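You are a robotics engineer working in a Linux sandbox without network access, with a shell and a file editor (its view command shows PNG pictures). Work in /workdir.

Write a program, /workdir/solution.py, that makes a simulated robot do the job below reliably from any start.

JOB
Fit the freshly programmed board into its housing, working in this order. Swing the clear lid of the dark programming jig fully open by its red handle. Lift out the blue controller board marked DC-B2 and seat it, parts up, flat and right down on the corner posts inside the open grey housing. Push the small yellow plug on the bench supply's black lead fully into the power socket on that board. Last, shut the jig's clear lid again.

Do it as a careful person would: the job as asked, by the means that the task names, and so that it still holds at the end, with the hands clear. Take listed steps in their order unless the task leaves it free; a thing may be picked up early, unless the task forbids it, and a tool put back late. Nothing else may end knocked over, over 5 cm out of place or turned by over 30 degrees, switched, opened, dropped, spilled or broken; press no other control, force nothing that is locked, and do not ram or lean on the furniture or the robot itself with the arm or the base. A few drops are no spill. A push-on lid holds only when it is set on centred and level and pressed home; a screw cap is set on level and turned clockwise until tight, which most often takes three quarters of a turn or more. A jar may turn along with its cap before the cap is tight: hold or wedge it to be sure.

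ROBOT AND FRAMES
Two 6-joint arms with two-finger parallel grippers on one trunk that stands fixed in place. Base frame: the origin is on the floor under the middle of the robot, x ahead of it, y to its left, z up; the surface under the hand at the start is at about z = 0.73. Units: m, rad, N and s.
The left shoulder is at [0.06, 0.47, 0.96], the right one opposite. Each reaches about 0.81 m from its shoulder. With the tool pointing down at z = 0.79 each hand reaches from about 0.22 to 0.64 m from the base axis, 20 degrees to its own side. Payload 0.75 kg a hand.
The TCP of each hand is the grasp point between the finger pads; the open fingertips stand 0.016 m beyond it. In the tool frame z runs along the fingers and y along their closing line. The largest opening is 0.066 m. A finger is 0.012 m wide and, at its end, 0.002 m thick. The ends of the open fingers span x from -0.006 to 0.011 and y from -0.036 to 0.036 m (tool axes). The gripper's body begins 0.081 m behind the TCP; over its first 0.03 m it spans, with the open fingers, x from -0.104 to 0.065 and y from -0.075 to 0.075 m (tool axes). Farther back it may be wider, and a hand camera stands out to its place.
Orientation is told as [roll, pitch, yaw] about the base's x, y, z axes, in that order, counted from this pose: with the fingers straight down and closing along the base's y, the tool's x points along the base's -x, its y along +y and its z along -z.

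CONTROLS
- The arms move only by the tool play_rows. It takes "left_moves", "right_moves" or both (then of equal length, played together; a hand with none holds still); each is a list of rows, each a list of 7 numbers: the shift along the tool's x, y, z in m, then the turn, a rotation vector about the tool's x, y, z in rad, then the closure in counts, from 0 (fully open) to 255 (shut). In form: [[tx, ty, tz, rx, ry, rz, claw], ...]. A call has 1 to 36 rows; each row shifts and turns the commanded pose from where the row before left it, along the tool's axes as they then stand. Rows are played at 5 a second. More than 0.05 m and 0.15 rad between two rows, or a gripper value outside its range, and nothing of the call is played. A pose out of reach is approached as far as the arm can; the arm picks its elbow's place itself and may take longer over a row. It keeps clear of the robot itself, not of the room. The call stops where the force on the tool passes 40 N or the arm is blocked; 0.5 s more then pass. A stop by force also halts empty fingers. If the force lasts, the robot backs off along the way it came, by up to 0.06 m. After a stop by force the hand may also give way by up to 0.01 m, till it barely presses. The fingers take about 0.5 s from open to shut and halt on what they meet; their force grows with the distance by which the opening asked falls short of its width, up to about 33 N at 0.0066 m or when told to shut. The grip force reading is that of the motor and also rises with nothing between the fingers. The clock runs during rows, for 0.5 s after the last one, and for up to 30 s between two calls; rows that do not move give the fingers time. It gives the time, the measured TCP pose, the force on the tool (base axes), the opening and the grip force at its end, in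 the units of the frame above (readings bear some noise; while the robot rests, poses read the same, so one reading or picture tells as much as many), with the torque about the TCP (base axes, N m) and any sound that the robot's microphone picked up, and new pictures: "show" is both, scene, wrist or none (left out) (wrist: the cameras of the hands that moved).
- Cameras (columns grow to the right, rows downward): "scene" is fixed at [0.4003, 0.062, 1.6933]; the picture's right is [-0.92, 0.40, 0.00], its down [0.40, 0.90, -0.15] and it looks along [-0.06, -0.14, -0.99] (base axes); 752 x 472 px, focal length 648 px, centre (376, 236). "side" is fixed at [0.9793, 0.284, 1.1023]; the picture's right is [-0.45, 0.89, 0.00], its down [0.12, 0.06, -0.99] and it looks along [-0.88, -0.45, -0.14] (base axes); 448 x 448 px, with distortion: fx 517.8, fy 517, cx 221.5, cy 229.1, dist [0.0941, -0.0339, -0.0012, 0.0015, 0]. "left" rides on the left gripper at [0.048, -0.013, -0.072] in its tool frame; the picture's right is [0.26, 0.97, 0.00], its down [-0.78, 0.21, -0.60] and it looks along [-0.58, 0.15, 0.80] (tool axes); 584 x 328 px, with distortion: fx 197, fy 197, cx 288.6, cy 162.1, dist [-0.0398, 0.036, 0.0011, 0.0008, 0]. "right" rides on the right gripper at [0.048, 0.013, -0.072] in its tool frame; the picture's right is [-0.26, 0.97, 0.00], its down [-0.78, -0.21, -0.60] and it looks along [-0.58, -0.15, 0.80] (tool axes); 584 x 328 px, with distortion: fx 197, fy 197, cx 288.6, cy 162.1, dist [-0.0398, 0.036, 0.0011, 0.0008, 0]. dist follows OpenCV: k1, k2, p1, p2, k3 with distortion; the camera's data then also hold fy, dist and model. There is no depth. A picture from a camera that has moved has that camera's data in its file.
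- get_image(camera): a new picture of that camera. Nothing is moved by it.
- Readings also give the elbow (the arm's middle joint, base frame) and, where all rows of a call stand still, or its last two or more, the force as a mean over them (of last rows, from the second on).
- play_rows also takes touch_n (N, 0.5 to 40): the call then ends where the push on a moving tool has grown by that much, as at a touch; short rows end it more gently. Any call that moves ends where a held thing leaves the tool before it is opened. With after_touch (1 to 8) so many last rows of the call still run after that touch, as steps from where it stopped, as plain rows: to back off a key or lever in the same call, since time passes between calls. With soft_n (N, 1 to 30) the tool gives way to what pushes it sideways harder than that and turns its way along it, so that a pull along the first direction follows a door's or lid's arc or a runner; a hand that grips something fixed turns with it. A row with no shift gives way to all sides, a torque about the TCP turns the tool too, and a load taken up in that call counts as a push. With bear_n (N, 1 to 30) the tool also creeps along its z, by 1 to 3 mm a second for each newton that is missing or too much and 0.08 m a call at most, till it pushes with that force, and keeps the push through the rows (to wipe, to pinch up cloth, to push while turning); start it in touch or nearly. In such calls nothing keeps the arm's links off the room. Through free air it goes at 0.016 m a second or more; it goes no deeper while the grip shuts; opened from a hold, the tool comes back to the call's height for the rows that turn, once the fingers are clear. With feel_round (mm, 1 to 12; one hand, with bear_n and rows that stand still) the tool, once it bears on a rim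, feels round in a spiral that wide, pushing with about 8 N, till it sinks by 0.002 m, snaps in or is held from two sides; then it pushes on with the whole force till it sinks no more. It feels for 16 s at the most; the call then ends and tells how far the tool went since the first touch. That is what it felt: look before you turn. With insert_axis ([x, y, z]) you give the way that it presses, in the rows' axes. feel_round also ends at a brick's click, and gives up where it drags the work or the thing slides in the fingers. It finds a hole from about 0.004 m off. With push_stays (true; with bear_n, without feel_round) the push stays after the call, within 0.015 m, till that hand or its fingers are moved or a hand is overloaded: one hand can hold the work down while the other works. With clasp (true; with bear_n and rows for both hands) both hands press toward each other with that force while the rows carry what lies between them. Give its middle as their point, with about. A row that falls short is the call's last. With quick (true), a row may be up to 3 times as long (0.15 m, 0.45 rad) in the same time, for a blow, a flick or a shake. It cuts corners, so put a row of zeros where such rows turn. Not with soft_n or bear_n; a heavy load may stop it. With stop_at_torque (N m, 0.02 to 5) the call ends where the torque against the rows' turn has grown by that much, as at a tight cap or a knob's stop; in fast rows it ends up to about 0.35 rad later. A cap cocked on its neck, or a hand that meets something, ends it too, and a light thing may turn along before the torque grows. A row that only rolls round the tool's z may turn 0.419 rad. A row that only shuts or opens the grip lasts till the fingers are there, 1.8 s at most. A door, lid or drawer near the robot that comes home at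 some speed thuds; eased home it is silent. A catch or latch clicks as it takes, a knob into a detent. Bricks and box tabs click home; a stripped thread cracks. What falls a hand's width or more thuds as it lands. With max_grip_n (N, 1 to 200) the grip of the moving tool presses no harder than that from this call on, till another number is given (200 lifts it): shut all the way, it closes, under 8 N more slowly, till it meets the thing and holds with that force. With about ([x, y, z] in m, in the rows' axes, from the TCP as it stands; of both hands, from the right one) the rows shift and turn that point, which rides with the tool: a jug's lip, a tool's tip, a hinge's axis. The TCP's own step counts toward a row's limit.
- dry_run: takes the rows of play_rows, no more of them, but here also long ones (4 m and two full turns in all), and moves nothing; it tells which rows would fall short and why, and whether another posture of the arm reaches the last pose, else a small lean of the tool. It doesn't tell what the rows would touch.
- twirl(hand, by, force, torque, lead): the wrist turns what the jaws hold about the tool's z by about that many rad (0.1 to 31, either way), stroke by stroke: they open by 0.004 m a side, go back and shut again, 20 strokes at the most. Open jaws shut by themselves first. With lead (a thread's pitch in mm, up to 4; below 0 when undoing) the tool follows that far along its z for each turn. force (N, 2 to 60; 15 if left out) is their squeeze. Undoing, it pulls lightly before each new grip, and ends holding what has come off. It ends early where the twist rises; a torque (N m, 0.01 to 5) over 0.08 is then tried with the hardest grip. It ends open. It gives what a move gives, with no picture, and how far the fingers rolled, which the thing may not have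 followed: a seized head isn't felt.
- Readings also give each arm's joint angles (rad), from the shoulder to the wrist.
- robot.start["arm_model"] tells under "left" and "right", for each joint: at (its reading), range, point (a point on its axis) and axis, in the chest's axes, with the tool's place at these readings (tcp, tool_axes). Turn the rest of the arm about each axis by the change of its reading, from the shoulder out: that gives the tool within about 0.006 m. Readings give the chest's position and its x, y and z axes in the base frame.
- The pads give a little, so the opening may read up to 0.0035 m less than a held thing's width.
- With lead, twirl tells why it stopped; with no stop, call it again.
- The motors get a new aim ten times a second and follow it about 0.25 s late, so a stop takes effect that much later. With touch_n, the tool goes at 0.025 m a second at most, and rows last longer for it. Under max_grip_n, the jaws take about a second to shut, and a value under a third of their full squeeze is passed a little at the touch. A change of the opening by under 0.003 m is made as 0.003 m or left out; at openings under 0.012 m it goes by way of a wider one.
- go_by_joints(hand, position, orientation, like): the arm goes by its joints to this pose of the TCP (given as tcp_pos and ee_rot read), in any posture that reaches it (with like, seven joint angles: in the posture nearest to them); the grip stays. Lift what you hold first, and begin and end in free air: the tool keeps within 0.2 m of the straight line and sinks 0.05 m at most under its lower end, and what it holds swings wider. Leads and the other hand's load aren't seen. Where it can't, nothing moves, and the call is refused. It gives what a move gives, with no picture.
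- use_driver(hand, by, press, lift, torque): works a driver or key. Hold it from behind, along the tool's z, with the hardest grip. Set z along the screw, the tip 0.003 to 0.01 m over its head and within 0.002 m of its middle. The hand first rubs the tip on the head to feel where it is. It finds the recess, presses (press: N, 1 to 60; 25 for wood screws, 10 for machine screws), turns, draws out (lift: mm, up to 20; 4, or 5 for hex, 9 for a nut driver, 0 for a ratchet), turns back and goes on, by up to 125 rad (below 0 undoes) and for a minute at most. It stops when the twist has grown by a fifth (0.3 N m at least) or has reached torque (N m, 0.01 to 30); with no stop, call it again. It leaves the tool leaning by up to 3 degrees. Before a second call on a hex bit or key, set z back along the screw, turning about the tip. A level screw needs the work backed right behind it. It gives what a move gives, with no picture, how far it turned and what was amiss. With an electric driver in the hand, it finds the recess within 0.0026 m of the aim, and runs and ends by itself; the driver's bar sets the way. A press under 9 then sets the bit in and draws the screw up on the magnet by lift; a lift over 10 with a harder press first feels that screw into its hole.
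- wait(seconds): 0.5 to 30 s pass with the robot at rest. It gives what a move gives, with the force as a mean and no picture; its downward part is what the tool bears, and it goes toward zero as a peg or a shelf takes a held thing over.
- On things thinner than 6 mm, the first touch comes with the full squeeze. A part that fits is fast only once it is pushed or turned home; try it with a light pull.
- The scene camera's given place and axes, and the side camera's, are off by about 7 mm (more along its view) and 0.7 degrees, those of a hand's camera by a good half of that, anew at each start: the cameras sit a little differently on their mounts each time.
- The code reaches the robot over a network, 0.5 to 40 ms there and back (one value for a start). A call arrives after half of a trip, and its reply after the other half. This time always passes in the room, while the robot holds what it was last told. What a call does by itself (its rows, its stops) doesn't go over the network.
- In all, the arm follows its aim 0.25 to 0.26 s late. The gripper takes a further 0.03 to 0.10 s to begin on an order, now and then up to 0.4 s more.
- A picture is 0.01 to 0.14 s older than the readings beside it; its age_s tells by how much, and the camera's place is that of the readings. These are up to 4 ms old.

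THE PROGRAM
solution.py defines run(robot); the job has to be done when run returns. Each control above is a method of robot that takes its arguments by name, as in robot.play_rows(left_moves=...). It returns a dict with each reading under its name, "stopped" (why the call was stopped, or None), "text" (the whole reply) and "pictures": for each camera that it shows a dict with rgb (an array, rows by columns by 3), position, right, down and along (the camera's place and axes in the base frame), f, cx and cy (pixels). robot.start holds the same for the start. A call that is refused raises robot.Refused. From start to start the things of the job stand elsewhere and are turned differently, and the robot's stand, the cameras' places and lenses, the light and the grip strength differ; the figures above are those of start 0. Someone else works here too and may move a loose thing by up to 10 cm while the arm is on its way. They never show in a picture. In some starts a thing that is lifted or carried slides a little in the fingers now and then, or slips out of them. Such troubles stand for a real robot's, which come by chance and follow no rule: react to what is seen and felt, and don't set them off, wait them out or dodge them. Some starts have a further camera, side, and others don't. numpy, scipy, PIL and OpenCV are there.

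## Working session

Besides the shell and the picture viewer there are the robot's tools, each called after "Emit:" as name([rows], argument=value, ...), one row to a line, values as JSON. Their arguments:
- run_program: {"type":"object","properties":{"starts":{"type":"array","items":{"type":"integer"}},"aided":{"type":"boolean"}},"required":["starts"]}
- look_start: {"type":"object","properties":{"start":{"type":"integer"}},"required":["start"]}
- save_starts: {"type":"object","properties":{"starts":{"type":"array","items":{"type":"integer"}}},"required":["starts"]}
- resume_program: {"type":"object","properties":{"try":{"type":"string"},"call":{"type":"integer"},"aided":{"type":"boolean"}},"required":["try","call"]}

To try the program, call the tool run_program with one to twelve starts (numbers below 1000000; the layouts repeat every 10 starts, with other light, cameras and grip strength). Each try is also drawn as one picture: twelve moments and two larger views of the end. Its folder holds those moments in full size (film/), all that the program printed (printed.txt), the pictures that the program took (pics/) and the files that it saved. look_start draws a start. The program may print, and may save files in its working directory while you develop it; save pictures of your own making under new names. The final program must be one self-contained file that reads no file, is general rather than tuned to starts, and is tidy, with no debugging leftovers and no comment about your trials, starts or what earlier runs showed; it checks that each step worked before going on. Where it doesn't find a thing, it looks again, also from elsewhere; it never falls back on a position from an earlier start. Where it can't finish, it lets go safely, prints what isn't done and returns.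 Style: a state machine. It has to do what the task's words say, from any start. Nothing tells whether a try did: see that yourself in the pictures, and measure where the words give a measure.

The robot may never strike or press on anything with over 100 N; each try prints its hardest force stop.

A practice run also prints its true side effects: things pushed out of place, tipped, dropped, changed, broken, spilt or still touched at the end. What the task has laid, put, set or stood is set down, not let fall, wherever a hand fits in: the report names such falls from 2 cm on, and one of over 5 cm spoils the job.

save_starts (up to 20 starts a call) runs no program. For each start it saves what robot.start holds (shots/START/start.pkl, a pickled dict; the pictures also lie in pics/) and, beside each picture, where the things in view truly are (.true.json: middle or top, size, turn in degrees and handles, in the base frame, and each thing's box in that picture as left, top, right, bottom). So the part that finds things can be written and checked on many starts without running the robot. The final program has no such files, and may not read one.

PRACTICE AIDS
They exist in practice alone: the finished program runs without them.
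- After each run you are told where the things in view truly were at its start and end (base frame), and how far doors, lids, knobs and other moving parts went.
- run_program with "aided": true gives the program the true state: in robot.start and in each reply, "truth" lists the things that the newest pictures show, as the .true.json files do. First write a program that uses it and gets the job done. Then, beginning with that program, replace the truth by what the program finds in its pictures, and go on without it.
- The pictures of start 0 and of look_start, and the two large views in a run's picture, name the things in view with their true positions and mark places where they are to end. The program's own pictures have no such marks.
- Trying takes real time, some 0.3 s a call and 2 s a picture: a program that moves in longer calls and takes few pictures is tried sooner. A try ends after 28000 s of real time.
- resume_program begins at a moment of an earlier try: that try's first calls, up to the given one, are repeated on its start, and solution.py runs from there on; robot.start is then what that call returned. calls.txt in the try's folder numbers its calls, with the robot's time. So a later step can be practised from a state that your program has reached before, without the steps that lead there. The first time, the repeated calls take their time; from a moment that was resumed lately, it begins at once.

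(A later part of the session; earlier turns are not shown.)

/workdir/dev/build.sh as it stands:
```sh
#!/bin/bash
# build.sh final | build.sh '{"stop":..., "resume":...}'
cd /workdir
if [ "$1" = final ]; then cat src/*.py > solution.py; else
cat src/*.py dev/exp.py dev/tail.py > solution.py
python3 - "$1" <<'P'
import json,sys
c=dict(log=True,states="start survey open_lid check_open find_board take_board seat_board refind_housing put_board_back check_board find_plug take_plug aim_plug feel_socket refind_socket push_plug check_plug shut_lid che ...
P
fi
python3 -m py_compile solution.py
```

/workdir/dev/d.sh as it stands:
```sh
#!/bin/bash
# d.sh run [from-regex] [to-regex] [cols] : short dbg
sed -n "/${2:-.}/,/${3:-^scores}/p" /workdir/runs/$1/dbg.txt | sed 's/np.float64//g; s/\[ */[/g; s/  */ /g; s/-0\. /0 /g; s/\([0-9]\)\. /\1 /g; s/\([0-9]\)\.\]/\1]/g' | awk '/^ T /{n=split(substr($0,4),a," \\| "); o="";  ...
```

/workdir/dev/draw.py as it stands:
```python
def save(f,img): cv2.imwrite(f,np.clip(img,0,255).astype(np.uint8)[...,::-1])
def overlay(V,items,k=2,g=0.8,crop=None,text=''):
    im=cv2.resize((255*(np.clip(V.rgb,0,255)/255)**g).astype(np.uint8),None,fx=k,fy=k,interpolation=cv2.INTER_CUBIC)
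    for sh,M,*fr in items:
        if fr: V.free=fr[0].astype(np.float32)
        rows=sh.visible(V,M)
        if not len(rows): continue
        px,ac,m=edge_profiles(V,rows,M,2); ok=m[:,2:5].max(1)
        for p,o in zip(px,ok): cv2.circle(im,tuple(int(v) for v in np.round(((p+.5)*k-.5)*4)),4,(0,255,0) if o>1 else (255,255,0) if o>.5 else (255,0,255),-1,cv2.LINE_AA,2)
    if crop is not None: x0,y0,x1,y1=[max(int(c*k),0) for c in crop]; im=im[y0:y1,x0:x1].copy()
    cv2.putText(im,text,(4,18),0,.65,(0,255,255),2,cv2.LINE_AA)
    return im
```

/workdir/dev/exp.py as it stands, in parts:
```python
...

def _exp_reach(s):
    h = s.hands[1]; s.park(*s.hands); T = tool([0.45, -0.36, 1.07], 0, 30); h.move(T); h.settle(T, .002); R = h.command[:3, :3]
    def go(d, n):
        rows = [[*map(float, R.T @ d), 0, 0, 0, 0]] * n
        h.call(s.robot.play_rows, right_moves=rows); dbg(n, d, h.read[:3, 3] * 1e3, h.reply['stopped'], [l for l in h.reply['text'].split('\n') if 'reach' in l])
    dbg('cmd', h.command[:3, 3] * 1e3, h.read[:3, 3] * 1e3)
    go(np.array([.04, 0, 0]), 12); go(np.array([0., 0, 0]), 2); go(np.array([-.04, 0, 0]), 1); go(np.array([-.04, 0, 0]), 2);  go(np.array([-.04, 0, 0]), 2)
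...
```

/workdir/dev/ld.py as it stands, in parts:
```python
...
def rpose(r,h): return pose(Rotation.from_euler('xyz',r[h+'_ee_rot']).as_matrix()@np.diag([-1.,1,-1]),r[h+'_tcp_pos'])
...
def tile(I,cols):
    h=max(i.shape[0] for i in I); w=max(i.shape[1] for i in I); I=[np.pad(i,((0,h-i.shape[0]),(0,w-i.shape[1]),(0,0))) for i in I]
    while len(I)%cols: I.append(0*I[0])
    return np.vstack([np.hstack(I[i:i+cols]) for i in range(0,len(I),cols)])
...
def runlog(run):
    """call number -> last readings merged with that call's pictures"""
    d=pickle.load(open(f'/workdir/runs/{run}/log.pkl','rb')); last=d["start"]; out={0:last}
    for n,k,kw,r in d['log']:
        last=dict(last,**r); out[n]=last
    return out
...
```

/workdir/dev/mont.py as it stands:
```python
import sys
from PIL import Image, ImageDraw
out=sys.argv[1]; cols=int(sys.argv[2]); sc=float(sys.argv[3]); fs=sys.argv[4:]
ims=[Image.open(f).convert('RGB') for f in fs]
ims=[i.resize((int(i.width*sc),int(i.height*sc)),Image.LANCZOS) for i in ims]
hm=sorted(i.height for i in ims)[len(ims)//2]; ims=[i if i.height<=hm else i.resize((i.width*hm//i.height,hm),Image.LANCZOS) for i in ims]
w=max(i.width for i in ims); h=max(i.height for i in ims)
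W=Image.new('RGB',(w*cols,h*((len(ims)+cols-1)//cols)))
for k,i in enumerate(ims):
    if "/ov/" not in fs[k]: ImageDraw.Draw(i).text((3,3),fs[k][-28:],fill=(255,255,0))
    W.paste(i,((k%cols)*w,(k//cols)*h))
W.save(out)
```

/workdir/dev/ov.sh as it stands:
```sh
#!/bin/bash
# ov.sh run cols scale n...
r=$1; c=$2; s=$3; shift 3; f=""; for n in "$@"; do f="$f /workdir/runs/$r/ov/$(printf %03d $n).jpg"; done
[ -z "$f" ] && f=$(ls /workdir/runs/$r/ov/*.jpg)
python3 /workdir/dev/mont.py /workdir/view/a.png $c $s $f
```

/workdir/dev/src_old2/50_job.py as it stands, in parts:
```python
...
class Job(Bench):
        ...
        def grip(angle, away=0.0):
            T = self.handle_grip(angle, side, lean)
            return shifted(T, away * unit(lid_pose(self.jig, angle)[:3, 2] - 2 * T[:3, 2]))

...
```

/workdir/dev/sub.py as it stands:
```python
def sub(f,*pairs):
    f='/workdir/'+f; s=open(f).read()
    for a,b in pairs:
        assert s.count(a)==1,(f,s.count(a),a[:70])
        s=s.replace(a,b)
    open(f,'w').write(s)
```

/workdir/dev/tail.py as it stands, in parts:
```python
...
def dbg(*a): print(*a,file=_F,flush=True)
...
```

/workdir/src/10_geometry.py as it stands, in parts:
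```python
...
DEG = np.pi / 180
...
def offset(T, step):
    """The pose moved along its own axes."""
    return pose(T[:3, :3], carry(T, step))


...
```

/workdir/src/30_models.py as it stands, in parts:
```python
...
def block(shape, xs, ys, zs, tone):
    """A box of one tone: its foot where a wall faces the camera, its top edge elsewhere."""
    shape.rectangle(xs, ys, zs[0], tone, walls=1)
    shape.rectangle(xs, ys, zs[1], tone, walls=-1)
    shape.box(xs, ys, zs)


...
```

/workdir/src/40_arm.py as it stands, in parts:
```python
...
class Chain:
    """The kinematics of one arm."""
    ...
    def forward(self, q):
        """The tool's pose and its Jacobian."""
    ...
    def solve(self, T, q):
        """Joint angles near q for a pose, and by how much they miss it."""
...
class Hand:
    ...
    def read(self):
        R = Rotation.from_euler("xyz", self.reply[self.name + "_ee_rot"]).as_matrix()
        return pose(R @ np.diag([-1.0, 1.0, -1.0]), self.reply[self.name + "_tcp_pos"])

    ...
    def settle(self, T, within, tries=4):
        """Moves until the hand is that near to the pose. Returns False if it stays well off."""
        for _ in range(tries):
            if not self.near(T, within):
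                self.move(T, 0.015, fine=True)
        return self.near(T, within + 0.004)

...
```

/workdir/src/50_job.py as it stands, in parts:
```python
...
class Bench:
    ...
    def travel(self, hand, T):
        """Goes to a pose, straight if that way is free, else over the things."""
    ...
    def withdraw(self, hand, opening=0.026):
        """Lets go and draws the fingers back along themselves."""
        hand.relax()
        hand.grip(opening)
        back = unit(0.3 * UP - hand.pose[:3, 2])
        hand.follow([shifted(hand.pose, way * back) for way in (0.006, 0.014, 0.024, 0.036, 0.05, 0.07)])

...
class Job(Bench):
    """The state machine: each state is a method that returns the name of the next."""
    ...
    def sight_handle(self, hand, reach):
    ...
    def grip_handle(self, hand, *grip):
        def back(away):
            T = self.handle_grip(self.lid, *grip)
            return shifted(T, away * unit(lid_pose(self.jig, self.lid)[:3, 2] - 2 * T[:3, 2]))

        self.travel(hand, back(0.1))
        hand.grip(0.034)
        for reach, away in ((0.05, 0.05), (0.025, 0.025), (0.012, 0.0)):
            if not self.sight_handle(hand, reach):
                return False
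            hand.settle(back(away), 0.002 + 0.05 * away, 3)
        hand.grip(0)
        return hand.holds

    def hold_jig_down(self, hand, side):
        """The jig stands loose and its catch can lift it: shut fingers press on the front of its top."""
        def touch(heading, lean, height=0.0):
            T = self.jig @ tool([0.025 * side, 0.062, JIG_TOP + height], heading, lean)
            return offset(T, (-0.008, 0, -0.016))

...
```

```bash
cd /workdir; cat > /tmp/e.py <<'E'
exec(open('dev/sub.py').read())
sub('src/50_job.py',
('''        hand.grip(0)
        self.travel(hand, offset(touch(*choice, 0.03), (0, 0, -0.06)))
        if not hand.settle(touch(*choice, 0.012), 0.002):
            self.withdraw(hand, 0)
            return False
''','''        self.travel(hand, offset(touch(*choice, 0.025), (0, 0, -0.06)))
        if not self.sight_handle(hand, 0.04):
            return False
        hand.grip(0)
        for away in (0.025, 0.0):
            if not hand.settle(offset(touch(*choice, 0.011), (0, 0, -away)), 0.002):
                self.withdraw(hand, 0)
                return False
'''))
E
python3 /tmp/e.py; python3 - <<'E'
s=open('/workdir/dev/exp.py').read()
s=s[:s.index('def _exp_reach')]
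s+='''
_gh = Job.grip_handle
def _gh2(s, *a):
    if json.load(open('/workdir/dev/cfg.json')).get('holdonly'): raise KeyboardInterrupt
    return _gh(s, *a)
Job.grip_handle = _gh2
'''
open('/workdir/dev/exp.py','w').write(s)
E
dev/build.sh '{"holdonly":true}'
```

```text
(no output)
```

Emit:
run_program(starts=[54,63,76,71], aided=true)

```text
start 54: the program ran to its end; ended at 38 s after 17 calls; force stops 0; side effects: jig is still touched; picture: runs/026_start54/film.png
truly, at the start (base frame, m): programming jig lid middle [0.487, 0.036, 0.843], turned to -0.0 degrees (shut 0.0, open 95.0); controller board middle [0.484, 0.039, 0.823], turned -135.0 degrees; controller housing top [0.375, -0.12, 0.741], turned -135.0 degrees; supply lead plug middle [0.433, -0.291, 0.748], turned -3.0 degrees; programming jig power button middle [0.367, 0.038, 0.758], slid to -0.0 (shut 0.0, open 0.002); jig spring pins middle [0.484, 0.039, 0.813], slid to 0.0012 (shut 0.0, open 0.001); firmware dial middle [0.396, 0.078, 0.76], turned to 0.0 degrees (shut 0.0, open 90.0); controller housing middle [0.375, -0.12, 0.746], turned -135.0 degrees; jig test key middle [0.45, 0.121, 0.75], slid to -0.0 (shut 0.0, open 0.002); programming jig middle [0.491, 0.032, 0.788], turned -135.0 degrees; memory chip middle [0.365, -0.314, 0.734], turned -138.0 degrees; jig program key middle [0.477, 0.148, 0.75], slid to -0.0 (shut 0.0, open 0.002); memory chip middle [0.333, -0.346, 0.734], turned -135.0 degrees; memory chip middle [0.301, -0.378, 0.734], turned -132.0 degrees; housing cover middle [0.12, -0.262, 0.734], turned -135.0 degrees; programming jig plug middle [0.558, -0.163, 0.751], turned -135.0 degrees
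truly, at the end (base frame, m): programming jig lid middle [0.487, 0.036, 0.843], turned to -0.0 degrees (shut 0.0, open 95.0); controller board middle [0.484, 0.039, 0.823], turned -135.0 degrees; controller housing top [0.375, -0.12, 0.741], turned -135.0 degrees; supply lead plug middle [0.433, -0.291, 0.748], turned -3.0 degrees; jig spring pins middle [0.484, 0.039, 0.813], slid to 0.0012 (shut 0.0, open 0.001); firmware dial middle [0.396, 0.078, 0.76], turned to 0.0 degrees (shut 0.0, open 90.0); programming jig middle [0.491, 0.032, 0.788], turned -135.0 degrees; programming jig cord middle [0.537, -0.094, 0.746]; controller housing middle [0.375, -0.12, 0.746], turned -135.0 degrees; programming jig plug middle [0.558, -0.163, 0.751], turned -135.0 degrees; memory chip middle [0.301, -0.378, 0.734], turned -132.0 degrees; supply lead middle [0.626, -0.181, 0.739]; memory chip middle [0.333, -0.346, 0.734], turned -135.0 degrees; memory chip middle [0.365, -0.314, 0.734], turned -138.0 degrees; terminal screwdriver middle [0.409, -0.381, 0.738], turned -140.0 degrees; lithium cell middle [0.218, -0.464, 0.739], turned -133.0 degrees
truly, parts that move: programming jig lid turns from 0 (shut) to 95 (open) degrees: -0 at the start, -0 to -0 on the way, -0 at the end; programming jig power button slides from 0 (shut) to 2 (open) mm: -0 at the start, -0 to -0 on the way, -0 at the end; jig spring pins slides from 0 (shut) to 1 (open) mm: 1.2 at the start, 1.2 to 1.2 on the way, 1.2 at the end; firmware dial turns from 0 (shut) to 90 (open) degrees: 0 at the start, 0 to 0 on the way, 0 at the end; jig test key slides from 0 (shut) to 2 (open) mm: -0 at the start, -0 to -0 on the way, -0 at the end; jig program key slides from 0 (shut) to 2 (open) mm: -0 at the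 start, -0 to -0 on the way, -0 at the end; chip erase key slides from 0 (shut) to 2 (open) mm: -0 at the start, -0 to -0 on the way, -0 at the end; chip write key slides from 0 (shut) to 2 (open) mm: -0 at the start, -0 to -0 on the way, -0 at the end

start 63: the program ran to its end; ended at 33 s after 15 calls; force stops 0; side effects: jig is still touched; picture: runs/026_start63/film.png
truly, at the start (base frame, m): programming jig lid middle [0.452, 0.001, 0.843], turned to -0.0 degrees (shut 0.0, open 95.0); controller board middle [0.449, 0.004, 0.823], turned -135.0 degrees; controller housing top [0.339, -0.156, 0.741], turned -135.0 degrees; supply lead plug middle [0.44, -0.271, 0.748], turned -122.0 degrees; firmware dial middle [0.36, 0.043, 0.76], turned to 0.0 degrees (shut 0.0, open 90.0); programming jig power button middle [0.332, 0.003, 0.758], slid to -0.0 (shut 0.0, open 0.002); controller housing middle [0.339, -0.156, 0.746], turned -135.0 degrees; jig test key middle [0.415, 0.086, 0.75], slid to -0.0 (shut 0.0, open 0.002); programming jig middle [0.456, -0.004, 0.788], turned -135.0 degrees; jig program key middle [0.442, 0.113, 0.75], slid to -0.0 (shut 0.0, open 0.002); memory chip middle [0.33, -0.349, 0.734], turned -138.0 degrees; programming jig plug middle [0.523, -0.198, 0.751], turned -135.0 degrees; programming jig cord middle [0.501, -0.129, 0.746]; memory chip middle [0.298, -0.381, 0.734], turned -135.0 degrees; terminal screwdriver middle [0.373, -0.416, 0.738], turned -140.0 degrees; memory chip middle [0.266, -0.413, 0.734], turned -132.0 degrees
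truly, at the end (base frame, m): programming jig lid middle [0.452, 0.001, 0.843], turned to -0.0 degrees (shut 0.0, open 95.0); controller board middle [0.449, 0.004, 0.823], turned -135.0 degrees; controller housing top [0.339, -0.156, 0.741], turned -135.0 degrees; supply lead plug middle [0.44, -0.271, 0.748], turned -122.0 degrees; jig test key middle [0.415, 0.086, 0.75], slid to -0.0 (shut 0.0, open 0.002); jig program key middle [0.442, 0.113, 0.75], slid to -0.0 (shut 0.0, open 0.002); firmware dial middle [0.36, 0.043, 0.76], turned to 0.0 degrees (shut 0.0, open 90.0); jig spring pins middle [0.449, 0.004, 0.813], slid to 0.0012 (shut 0.0, open 0.001); programming jig middle [0.456, -0.004, 0.788], turned -135.0 degrees; programming jig power button middle [0.332, 0.003, 0.758], slid to -0.0 (shut 0.0, open 0.002); programming jig cord middle [0.501, -0.129, 0.746]; controller housing middle [0.339, -0.156, 0.746], turned -135.0 degrees; programming jig plug middle [0.523, -0.198, 0.751], turned -135.0 degrees; memory chip middle [0.298, -0.381, 0.734], turned -135.0 degrees; memory chip middle [0.33, -0.349, 0.734], turned -138.0 degrees; supply lead middle [0.59, -0.198, 0.738]
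truly, parts that move: programming jig lid turns from 0 (shut) to 95 (open) degrees: -0 at the start, -0 to -0 on the way, -0 at the end; firmware dial turns from 0 (shut) to 90 (open) degrees: 0 at the start, 0 to 0 on the way, 0 at the end; programming jig power button slides from 0 (shut) to 2 (open) mm: -0 at the start, -0 to -0 on the way, -0 at the end; jig test key slides from 0 (shut) to 2 (open) mm: -0 at the start, -0 to -0 on the way, -0 at the end; jig program key slides from 0 (shut) to 2 (open) mm: -0 at the start, -0 to -0 on the way, -0 at the end; chip write key slides from 0 (shut) to 2 (open) mm: -0 at the start, -0 to -0 on the way, -0 at the end; chip erase key slides from 0 (shut) to 2 (open) mm: -0 at the start, -0 to -0 on the way, -0 at the end; chip socket lever turns from 0 (shut) to 85 (open) degrees: 85 at the start, 85 to 85 on the way, 85 at the end

start 76: the program ran to its end; ended at 41 s after 18 calls; force stops 2, the hardest at 40 N; side effects: jig is still touched; picture: runs/026_start76/film.png
truly, at the start (base frame, m): programming jig lid middle [0.558, 0.036, 0.843], turned to -0.0 degrees (shut 0.0, open 95.0); controller board middle [0.555, 0.039, 0.823], turned -135.0 degrees; controller housing top [0.445, -0.12, 0.741], turned -135.0 degrees; supply lead plug middle [0.558, -0.238, 0.748], turned -11.0 degrees; housing cover middle [0.191, -0.262, 0.734], turned -135.0 degrees; controller housing middle [0.445, -0.12, 0.746], turned -135.0 degrees; programming jig power button middle [0.438, 0.038, 0.758], slid to -0.0 (shut 0.0, open 0.002); firmware dial middle [0.466, 0.078, 0.76], turned to 0.0 degrees (shut 0.0, open 90.0); microwave timer dial middle [0.307, 1.136, 0.948], turned to 0.0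 degrees (shut 0.0, open 300.0); memory chip middle [0.436, -0.314, 0.734], turned -138.0 degrees; memory chip middle [0.404, -0.346, 0.734], turned -135.0 degrees
truly, at the end (base frame, m): programming jig lid middle [0.569, 0.031, 0.843], turned to -0.0 degrees (shut 0.0, open 95.0); controller board middle [0.567, 0.034, 0.823], turned -140.0 degrees; controller housing top [0.445, -0.12, 0.741], turned -135.0 degrees; supply lead plug middle [0.558, -0.238, 0.748], turned -11.0 degrees; jig test key middle [0.54, 0.119, 0.75], slid to -0.0 (shut 0.0, open 0.002); firmware dial middle [0.482, 0.08, 0.76], turned to 0.0 degrees (shut 0.0, open 90.0); jig spring pins middle [0.567, 0.034, 0.813], slid to 0.0012 (shut 0.0, open 0.001); jig program key middle [0.569, 0.143, 0.75], slid to -0.0 (shut 0.0, open 0.002); programming jig middle [0.573, 0.026, 0.788], turned -140.0 degrees; programming jig power button middle [0.45, 0.043, 0.758], slid to -0.0 (shut 0.0, open 0.002); programming jig cord middle [0.609, -0.103, 0.746]; controller housing middle [0.445, -0.12, 0.746], turned -135.0 degrees; programming jig plug middle [0.63, -0.171, 0.751], turned -135.0 degrees; supply lead middle [0.714, -0.172, 0.738]; memory chip middle [0.372, -0.378, 0.734], turned -132.0 degrees; lithium cell middle [0.254, -0.428, 0.739], turned -131.0 degrees
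truly, parts that move: programming jig lid turns from 0 (shut) to 95 (open) degrees: -0 at the start, -0 to -0 on the way, -0 at the end; programming jig power button slides from 0 (shut) to 2 (open) mm: -0 at the start, -0 to -0 on the way, -0 at the end; firmware dial turns from 0 (shut) to 90 (open) degrees: 0 at the start, 0 to 0 on the way, 0 at the end; microwave timer dial turns from 0 (shut) to 300 (open) degrees: 0 at the start, 0 to 0 on the way, 0 at the end; jig test key slides from 0 (shut) to 2 (open) mm: -0 at the start, -0 to -0 on the way, -0 at the end; jig program key slides from 0 (shut) to 2 (open) mm: -0 at the start, -0 to -0 on the way, -0 at the end; charger start key slides from 0 (shut) to 2 (open) mm: -0 at the start, -0 to -0 on the way, -0 at the end; charger storage key slides from 0 (shut) to 2 (open) mm: -0 at the start, -0 to -0 on the way, -0 at the end

start 71: the program ran to its end; ended at 36 s after 16 calls; force stops 0; side effects: jig is still touched; picture: runs/026_start71/film.png
truly, at the start (base frame, m): programming jig lid middle [0.522, 0.072, 0.843], turned to -0.0 degrees (shut 0.0, open 95.0); controller board middle [0.52, 0.074, 0.823], turned -135.0 degrees; controller housing top [0.41, -0.085, 0.741], turned -135.0 degrees; supply lead plug middle [0.443, -0.199, 0.748], turned 125.0 degrees; programming jig power button middle [0.403, 0.074, 0.758], slid to -0.0 (shut 0.0, open 0.002); firmware dial middle [0.431, 0.114, 0.76], turned to 0.0 degrees (shut 0.0, open 90.0); controller housing middle [0.41, -0.085, 0.746], turned -135.0 degrees; housing cover middle [0.156, -0.226, 0.734], turned -135.0 degrees; jig test key middle [0.485, 0.157, 0.75], slid to -0.0 (shut 0.0, open 0.002);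 programming jig middle [0.527, 0.067, 0.788], turned -135.0 degrees; memory chip middle [0.4, -0.279, 0.734], turned -138.0 degrees; memory chip middle [0.368, -0.31, 0.734], turned -135.0 degrees; memory chip middle [0.337, -0.342, 0.734], turned -132.0 degrees; lithium cell middle [0.218, -0.393, 0.739], turned -131.0 degrees
truly, at the end (base frame, m): programming jig lid middle [0.522, 0.072, 0.843], turned to -0.0 degrees (shut 0.0, open 95.0); controller board middle [0.52, 0.074, 0.823], turned -135.0 degrees; controller housing top [0.41, -0.085, 0.741], turned -135.0 degrees; supply lead plug middle [0.443, -0.199, 0.748], turned 125.0 degrees; jig test key middle [0.485, 0.157, 0.75], slid to -0.0 (shut 0.0, open 0.002); jig spring pins middle [0.52, 0.074, 0.813], slid to 0.0012 (shut 0.0, open 0.001); jig program key middle [0.512, 0.183, 0.75], slid to -0.0 (shut 0.0, open 0.002); firmware dial middle [0.431, 0.114, 0.76], turned to 0.0 degrees (shut 0.0, open 90.0); programming jig middle [0.527, 0.067, 0.788], turned -135.0 degrees; programming jig power button middle [0.403, 0.074, 0.758], slid to -0.0 (shut 0.0, open 0.002); programming jig cord middle [0.572, -0.058, 0.746]; controller housing middle [0.41, -0.085, 0.746], turned -135.0 degrees; programming jig plug middle [0.594, -0.127, 0.751], turned -135.0 degrees; supply lead middle [0.631, -0.123, 0.737]; memory chip middle [0.337, -0.342, 0.734], turned -132.0 degrees; lithium cell middle [0.254, -0.428, 0.739], turned -133.0 degrees
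truly, parts that move: programming jig lid turns from 0 (shut) to 95 (open) degrees: -0 at the start, -0 to -0 on the way, -0 at the end; programming jig power button slides from 0 (shut) to 2 (open) mm: -0 at the start, -0 to -0 on the way, -0 at the end; firmware dial turns from 0 (shut) to 90 (open) degrees: 0 at the start, 0 to 0 on the way, 0 at the end; jig test key slides from 0 (shut) to 2 (open) mm: -0 at the start, -0 to -0 on the way, -0 at the end; chip erase key slides from 0 (shut) to 2 (open) mm: -0 at the start, -0 to -0 on the way, -0 at the end; charger start key slides from 0 (shut) to 2 (open) mm: -0 at the start, -0 to -0 on the way, -0 at the end; chip write key slides from 0 (shut) to 2 (open) mm: -0 at the start, -0 to -0 on the way, -0 at the end; charger storage key slides from 0 (shut) to 2 (open) mm: -0 at the start, -0 to -0 on the way, -0 at the end
```

```bash
cd /workdir; for r in runs/026_*; do echo $r; dev/d.sh $(basename $r) '== open_lid' '^END' | grep -v 'choice\|grip'; grep ^scores $r/dbg.txt; done; dev/ov.sh 026_start54 2 1 6 8
```

```text
runs/026_start54
== open_lid 4 lid 0
5 l at [433.2 86.5 926.3] miss [4.1 1 3.7] 0.9 w65.9 
 T | brd 484,39,823 y-135 t0 | hou 375,-120,746 y-135 t0 | jig 491,32,788 y-135 t0 | lid -0.0 | plg 433,-291,748 y-3 t0
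 agree l [486.4 37.6 730 ] y44.5 t0.0 twist [1.7 1.2 0 ] shift [5.2 1.4 -5 ]
7 l at [430.2 159 855.6] miss [1.2 4.8 -1.4] 1.0 w65.9 
 agree l [447.2 77.5 872.5] y44.5 t0.0 twist [1.1 1.7 0.9] shift [-4.5 -6.2 4.7]
10 l at [443.6 131.2 827.9] miss [1.7 1.9 2.6] 0.6 w0.0 
11 l at [448.3 134.2 834.3] miss [-3 -1.1 -3.8] 0.9 w0.0 
12 l at [442.6 132.3 829.4] miss [2.7 0.8 1.1] 0.6 w0.0 
13 l at [445.4 133.1 830.8] miss [-0.1 0 -0.3] 0.0 w0.0 
14 l at [454.5 111.4 822.4] miss [0.8 -0.1 1.2] 0.3 w0.0 
15 l at [458.5 109.5 818.4] miss [-3.2 1.8 -9.8] 1.2 F[0 0 -1] read [-7.1 3.4 14.8] w0.0 s0.382
16 l at [457.5 108.9 818.4] miss [1 0.6 0 ] 0.8 F[0 0 -8] read [1.3 -0.7 17.1] w0.0 s0.382
END board [-189.5 -35.4 77 ] t 0 plug [-299.4 -195.3 -75 ] t 0 done 0 76s
scores 0:0.96/0.96/0.96 0:0.86/0.86/0.86 3:0.92 4:0.86 6:0.71 8:0.65
runs/026_start63
== open_lid 4 lid 0
5 l at [391.7 40 925.5] miss [2.1 -0.1 4.5] 0.8 w65.9 
 T | brd 449,4,823 y-135 t0 | hou 339,-156,746 y-135 t0 | jig 456,-4,788 y-135 t0 | lid -0.0 | plg 440,-271,748 y-122 t0
 agree l [443.3 -9.6 730 ] y45.1 t0.0 twist [-2.5 0.4 -1.6] shift [-3.7 -13.1 0.1]
7 l at [398 116.6 855.2] miss [0.7 3.7 -1.1] 0.7 w65.9 
 agree l [403.7 30 872.5] y45.1 t0.0 twist [-1.9 -0.2 -0.1] shift [8 -18.4 -4 ]
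10 l at [406.6 86.6 829.1] miss [0.8 1.2 1.4] 0.3 w0.0 
11 l at [407.5 88 832.2] miss [-0.1 -0.2 -1.7] 0.4 w0.0 
12 l at [414.4 64.1 824 ] miss [-0.7 0.5 -0.4] 0.1 w0.0 
13 l at [415.8 63.1 815.8] miss [-2.1 1.5 -7.2] 0.9 F[0 0 -1] read [-5.2 4.6 13.5] w0.0 s0.369
14 l at [413 62.3 815.7] miss [2.8 0.8 0.1] 1.4 F[0 0 -8] read [-3.9 2.3 18.6] w0.0 s0.370
END board [-190.9 -35.4 77 ] t 0 plug [-230.8 -186.1 -75 ] t 0 done 0 69s
scores 0:0.97/0.97/0.97 0:0.92/0.92/0.92 3:0.90 4:0.93 6:0.58 8:0.59
runs/026_start71
== open_lid 4 lid 0
5 l at [477.3 117.6 924 ] miss [3.1 1.2 6 ] 0.9 w66.0 
 T | brd 520,74,823 y-135 t0 | hou 410,-85,746 y-135 t0 | jig 527,67,788 y-135 t0 | lid -0.0 | plg 443,-199,748 y125 t0
 agree l [530.2 69.6 730 ] y45.3 t0.0 twist [0.7 -0.2 -0.9] shift [11.9 -5.3 -3.6]
7 l at [471.5 189.3 854.7] miss [1.9 5.7 -0.6] 0.9 w66.0 
 agree l [490.4 108.9 872.5] y45.3 t0.0 twist [0.9 -0.5 0.9] shift [-1 -12 -3.8]
10 l at [485.2 164.1 827.8] miss [2.6 0.4 2.7] 0.6 w0.0 
11 l at [488.4 165.1 831.6] miss [-0.6 -0.6 -1.1] 0.2 w0.0 
12 l at [498.6 143.3 821.4] miss [-0.5 -0.5 2.2] 0.2 w0.0 
13 l at [497.6 142.6 823.2] miss [0.5 0.2 0.4] 0.1 w0.0 
14 l at [500.6 141.3 815.9] miss [-2.5 1.5 -7.3] 1.2 F[0 0 -1] read [-8.7 3.6 14.5] w0.0 s0.398
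15 l at [498.7 140.7 815.8] miss [1.9 0.6 0.1] 1.5 F[0 0 -8] read [-0.1 0.7 17.9] w0.0 s0.398
END board [-190.2 -34.6 77 ] t 0 plug [-277.5 -136.6 -75 ] t 0 done 0 76s
scores 0:0.97/0.97/0.97 0:0.92/0.92/0.92 3:0.92 4:0.92 6:0.73 8:0.70
runs/026_start76
== open_lid 4 lid 0
5 l at [519.5 107.9 922.2] miss [-2 -5.6 7.8] 1.4 w65.9 
 T | brd 555,39,823 y-135 t0 | hou 445,-120,746 y-135 t0 | jig 562,32,788 y-135 t0 | lid -0.0 | plg 558,-238,748 y-11 t0
 agree l [567.2 53 730 ] y45.2 t0.0 twist [-5 1.3 5.4] shift [11.5 12.2 2.7]
7 l at [507.4 178.1 855.1] miss [-7.4 -5.8 -1 ] 1.2 w65.9 
 agree l [522.6 66.8 872.5] y45.2 t0.0 twist [-4.8 1.1 6 ] shift [11.5 12.2 -7.8]
10 l at [515.5 120.6 827.2] miss [-0.9 -1.4 3.3] 0.7 w0.0 
11 l at [514.8 119 831 ] miss [-0.2 0.2 -0.5] 0.3 w0.0 
 ! 12 play_rows stopped in row 5 (left hand): the force on the tool passed its limit at 40 N (the readings are from after the stop
12 l at [525.7 108.3 823.8] miss [2.7 -8.8 -0.2] 0.5 w0.0 
13 l at [527.8 103.7 827.3] miss [0.6 -4.2 -3.7] 0.9 w0.0 
14 l at [529.9 103.4 827 ] miss [-1.5 -3.9 -3.4] 0.9 w0.0 
15 l at [530.8 103 827.1] miss [-2.4 -3.5 -3.5] 0.8 w0.0 
 ! 16 play_rows stopped in row 9 (left hand): the force on the tool passed its limit at 40 N (the readings are from after the stop
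16 l at [533.9 101.3 826.6] miss [-5.5 -1.8 -18 ] 2.1 F[0 0 -1] read [-2.6 2.2 1.2] w0.0 s0.430
17 l at [524.4 97.4 811 ] miss [9.5 3.9 15.6] 3.2 F[0 0 -8] read [-4.9 4.2 12.3] w0.0 s0.429
 T | brd 567,34,823 y-140 t0 | jig 573,26,788 y-140 t0
END board [-195.2 -22.6 77 ] t 0 plug [-211.7 -200.6 -75 ] t 0 done 0 118s
scores 0:0.86/0.86/0.86 0:0.97/0.97/0.97 3:0.47 4:0.79 6:0.74 8:0.92
```

```bash
cd /workdir; python3 - <<'E'
import cv2,numpy as np
I=[cv2.imread(f'runs/026_start{s}/ov/{n:03d}.jpg') for s,n in((54,8),(76,8),(76,6),(71,8))]
cv2.imwrite('view/a.png',np.vstack([np.hstack(I[:2]),np.hstack(I[2:])]))
E
```

```text
(no output)
```

View /workdir/view/a.png

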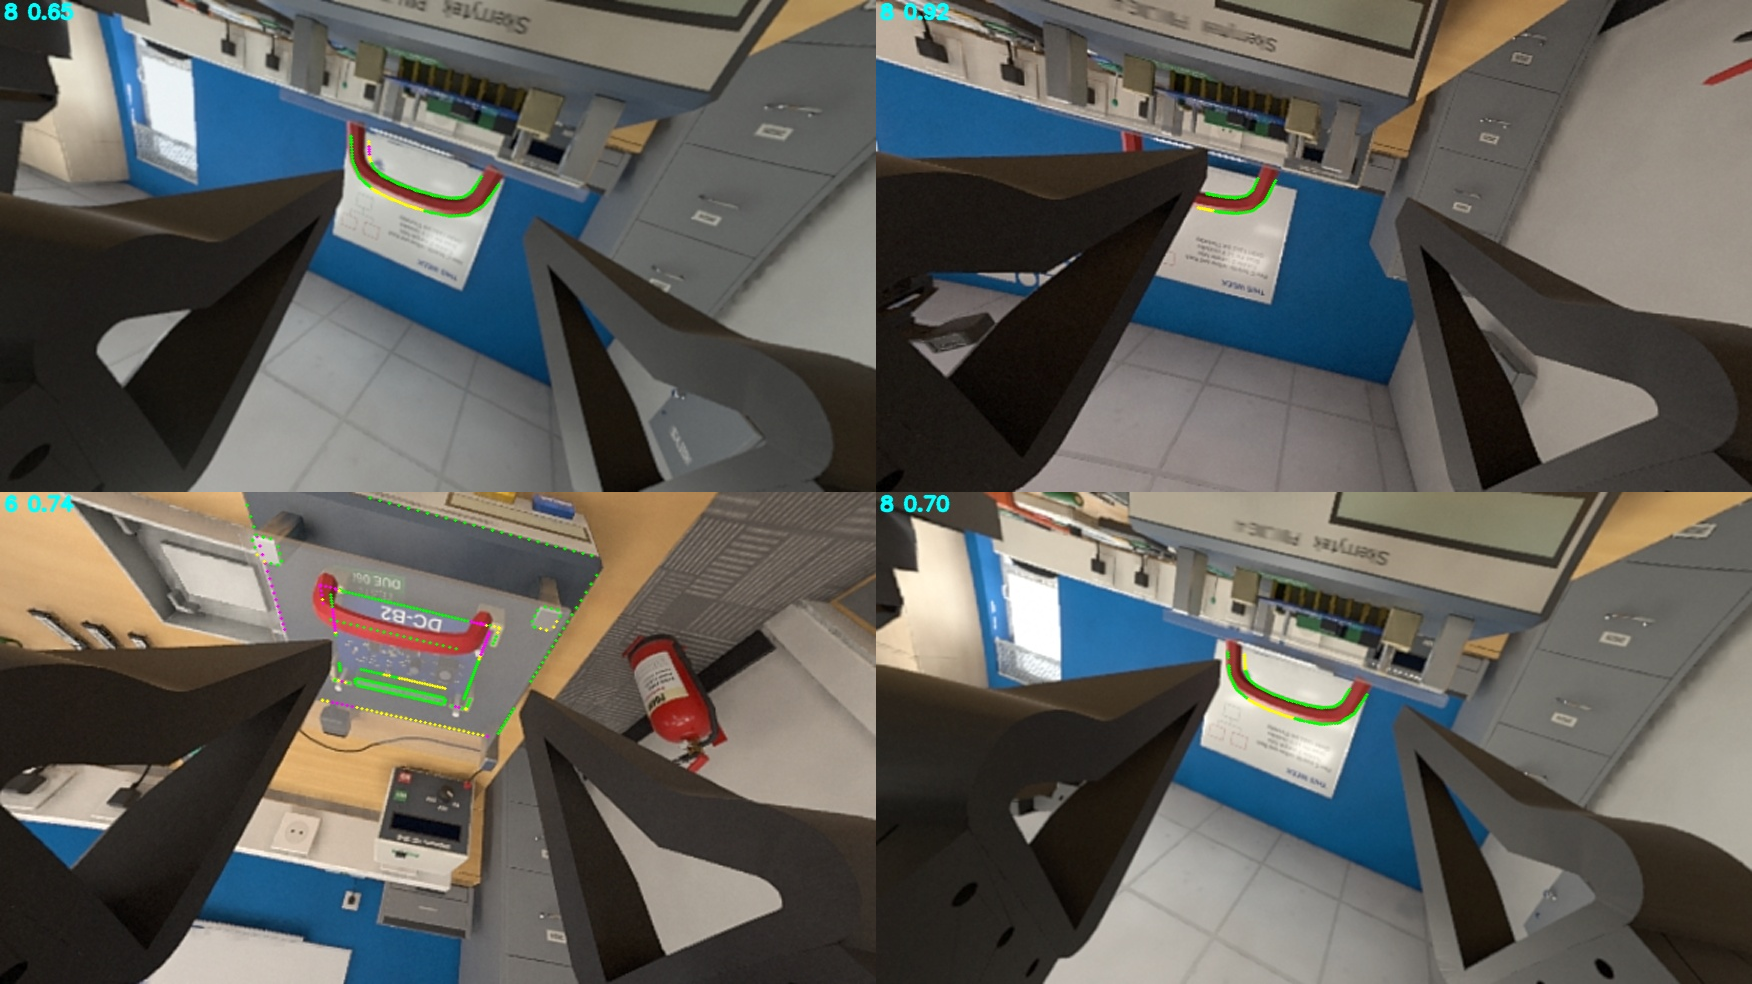

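```bash
cd /workdir; cat > dev/tw.py <<'E'
exec(open('dev/ld.py').read())
import re
np.set_printoptions(precision=1,suppress=True,linewidth=200)
def vec(s): return np.array([float(x) for x in s.split()])
for run in sorted(sum((glob.glob(f'runs/{p}*') for p in sys.argv[1:]),[])):
    run=run[5:]; L=runlog(run); n=0; D={'l':[],'r':[]}
    for line in open(f'runs/{run}/dbg.txt'):
        if (m:=re.match(r'(\d+) [lr] ',line)): n=int(m[1])
        if (m:=re.match(r'\s+agree (\w) \[(.*?)\].*twist \[(.*?)\] shift \[(.*?)\]',line)) and vec(m[2])[2]<800: D[m[1]].append((n,vec(m[3])*DEG,vec(m[4])*1e-3))
    for h,name in(('l','left'),('r','right')):
        c=Chain(L[0],name); A=[];Rs=[];b=[];S=[];P=[]
        for n,tw,sh in D[h]:
            T=rpose(L[n],name); q=c.solve(T,np.array(L[n][name+'_joint angles'])[c.used])[0]; J=c.forward(q)[1]
            A.append(J[3:]); P.append(J[:3]); Rs.append(T[:3,:3]); b.append(tw); S.append(sh)
        b=np.concatenate(b); S=np.concatenate(S); I=np.tile(np.eye(3),(len(A),1)); A=np.vstack(A); P=np.vstack(P); Rs=np.vstack(Rs); out=[]
        for X in (I,Rs,A,np.c_[A,Rs]):
            x=np.linalg.solve(X.T@X+.02*np.eye(X.shape[1]),X.T@b); out.append(np.sqrt(np.mean((b-X@x)**2)*3)/DEG)
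        X=np.block([[A*.2,0*I],[P,I]]); y=np.r_[b*.2,S]; x=np.linalg.solve(X.T@X+1e-4*np.eye(9),X.T@y); r=y-X@x
        print(run,h,len(D[h]),'rms base/tool/joint/both',np.array(out),'| joint fit deg',x[:6]/DEG,'rot %.1f pos %.1f vs %.1f'%(np.sqrt(3*np.mean(r[:len(b)]**2))/.2/DEG,1e3*np.sqrt(3*np.mean(r[len(b):]**2)),1e3*np.sqrt(S.reshape(-1,3).var(0).sum())))
E
python3 dev/tw.py 023 025
```

```text
023_start50 l 13 rms base/tool/joint/both [0.7 1.7 0.5 0.4] | joint fit deg [ 0.2  0.1 -0.  -3.2  0.3 -1.3] rot 0.6 pos 2.0 vs 4.7
023_start50 r 7 rms base/tool/joint/both [1.2 1.1 0.7 0.6] | joint fit deg [ 3.3  0.4 -1.4 -1.6  1.3  5.6] rot 0.7 pos 1.0 vs 1.8
023_start52 l 13 rms base/tool/joint/both [1.  1.3 0.7 0.4] | joint fit deg [-0.5  0.9 -1.4 -2.1  0.8  1.8] rot 0.8 pos 3.4 vs 5.0
023_start52 r 7 rms base/tool/joint/both [1.1 1.  0.9 0.8] | joint fit deg [ 3.8  0.5 -0.9 -1.5 -1.8  3.2] rot 0.9 pos 0.9 vs 1.3
023_start53 l 18 rms base/tool/joint/both [1.3 1.3 0.7 0.7] | joint fit deg [-2.9  1.8 -0.1  0.9 -2.3 -3. ] rot 0.8 pos 5.9 vs 6.2
023_start53 r 13 rms base/tool/joint/both [0.8 1.  0.6 0.5] | joint fit deg [ 4.7  0.4 -3.1 -2.6  2.8  5.7] rot 0.6 pos 1.1 vs 1.8
023_start54 l 17 rms base/tool/joint/both [1.2 1.7 1.  1. ] | joint fit deg [ 0.2  1.4 -1.5 -1.5  1.5  1.1] rot 1.0 pos 5.7 vs 5.9
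023_start54 r 11 rms base/tool/joint/both [0.8 0.8 0.6 0.5] | joint fit deg [ 1.7  0.5 -0.5  1.2 -1.3  3.9] rot 0.6 pos 1.0 vs 1.4
023_start56 l 17 rms base/tool/joint/both [1.8 3.7 1.5 1.5] | joint fit deg [-3.1 -1.9  1.4  3.9 -1.9  2.5] rot 1.7 pos 6.7 vs 5.7
023_start56 r 11 rms base/tool/joint/both [1.2 1.7 0.8 0.8] | joint fit deg [ 3.4  1.1 -2.   0.3 -3.2  3. ] rot 1.0 pos 1.2 vs 2.7
023_start57 l 13 rms base/tool/joint/both [0.8 1.1 0.4 0.4] | joint fit deg [-0.6  0.3 -0.1 -1.4 -1.6 -3.1] rot 0.5 pos 2.5 vs 4.8
023_start57 r 7 rms base/tool/joint/both [1.1 1.6 0.9 0.8] | joint fit deg [ 0.8  0.5 -0.4  2.9  1.9  2. ] rot 1.0 pos 1.4 vs 2.3
023_start58 l 11 rms base/tool/joint/both [1.1 1.8 0.6 0.6] | joint fit deg [ 0.7 -1.8  0.3  2.2  0.9 -0.4] rot 0.8 pos 6.1 vs 6.2
023_start58 r 7 rms base/tool/joint/both [0.9 0.7 0.6 0.4] | joint fit deg [ 3.6  0.1 -0.6  0.1 -0.4  3.6] rot 0.6 pos 1.1 vs 2.1
023_start59 l 13 rms base/tool/joint/both [0.9 0.9 0.8 0.4] | joint fit deg [ 0.5 -0.2  0.4  1.4 -0.8 -1.6] rot 0.8 pos 1.4 vs 2.4
023_start59 r 7 rms base/tool/joint/both [0.9 1.2 0.5 0.4] | joint fit deg [ 0.3 -0.1 -0.   0.3 -1.8 -0.5] rot 0.5 pos 1.0 vs 1.9
025_start53 l 9 rms base/tool/joint/both [0.6 0.6 0.4 0.3] | joint fit deg [-0.8  0.7 -0.3  0.6 -0.9 -1.2] rot 0.5 pos 1.8 vs 2.0
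025_start53 r 9 rms base/tool/joint/both [1.5 1.6 1.3 1.3] | joint fit deg [ 3.7 -0.4 -0.5 -2.5  1.1  5.7] rot 1.4 pos 2.3 vs 3.0
025_start54 l 9 rms base/tool/joint/both [0.7 1.  0.4 0.3] | joint fit deg [ 1.3  0.9 -1.  -2.   2.   2.3] rot 0.4 pos 1.3 vs 1.9
025_start54 r 9 rms base/tool/joint/both [0.8 1.  0.6 0.6] | joint fit deg [ 0.7  0.  -1.   2.3 -1.   1.9] rot 0.6 pos 1.6 vs 1.5
025_start59 l 9 rms base/tool/joint/both [0.6 0.8 0.6 0.5] | joint fit deg [ 0.8 -1.   1.   1.2 -0.9 -1.4] rot 0.6 pos 1.2 vs 2.1
025_start59 r 6 rms base/tool/joint/both [0.8 1.4 0.3 0.3] | joint fit deg [ 0.3 -0.5  0.4  0.1 -2.  -0.5] rot 0.3 pos 0.8 vs 1.7
025_start61 l 9 rms base/tool/joint/both [1.5 1.5 1.  0.7] | joint fit deg [ 1.5 -1.9  2.8 -1.5 -1.4  1.5] rot 1.2 pos 3.3 vs 2.6
025_start61 r 6 rms base/tool/joint/both [0.7 1.  0.4 0.3] | joint fit deg [ 0.1 -0.  -0.9  1.  -2.1  6.2] rot 0.3 pos 0.6 vs 1.5
025_start65 l 9 rms base/tool/joint/both [0.6 0.8 0.4 0.3] | joint fit deg [-0.1 -0.6  0.3 -1.8  0.2  0.5] rot 0.4 pos 1.0 vs 2.2
025_start65 r 15 rms base/tool/joint/both [0.5 0.8 0.4 0.4] | joint fit deg [ 1.3 -0.4  0.3 -0.8 -1.  -0.4] rot 0.4 pos 1.1 vs 1.8
025_start66 l 9 rms base/tool/joint/both [0.9 1.7 0.4 0.4] | joint fit deg [-1.3  1.4 -1.8  3.4 -1.4  4.1] rot 0.6 pos 2.7 vs 3.3
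025_start66 r 13 rms base/tool/joint/both [0.8 2.4 0.5 0.5] | joint fit deg [ 1.1 -0.1 -0.5  1.4 -3.3  1.4] rot 0.5 pos 1.1 vs 2.9
```

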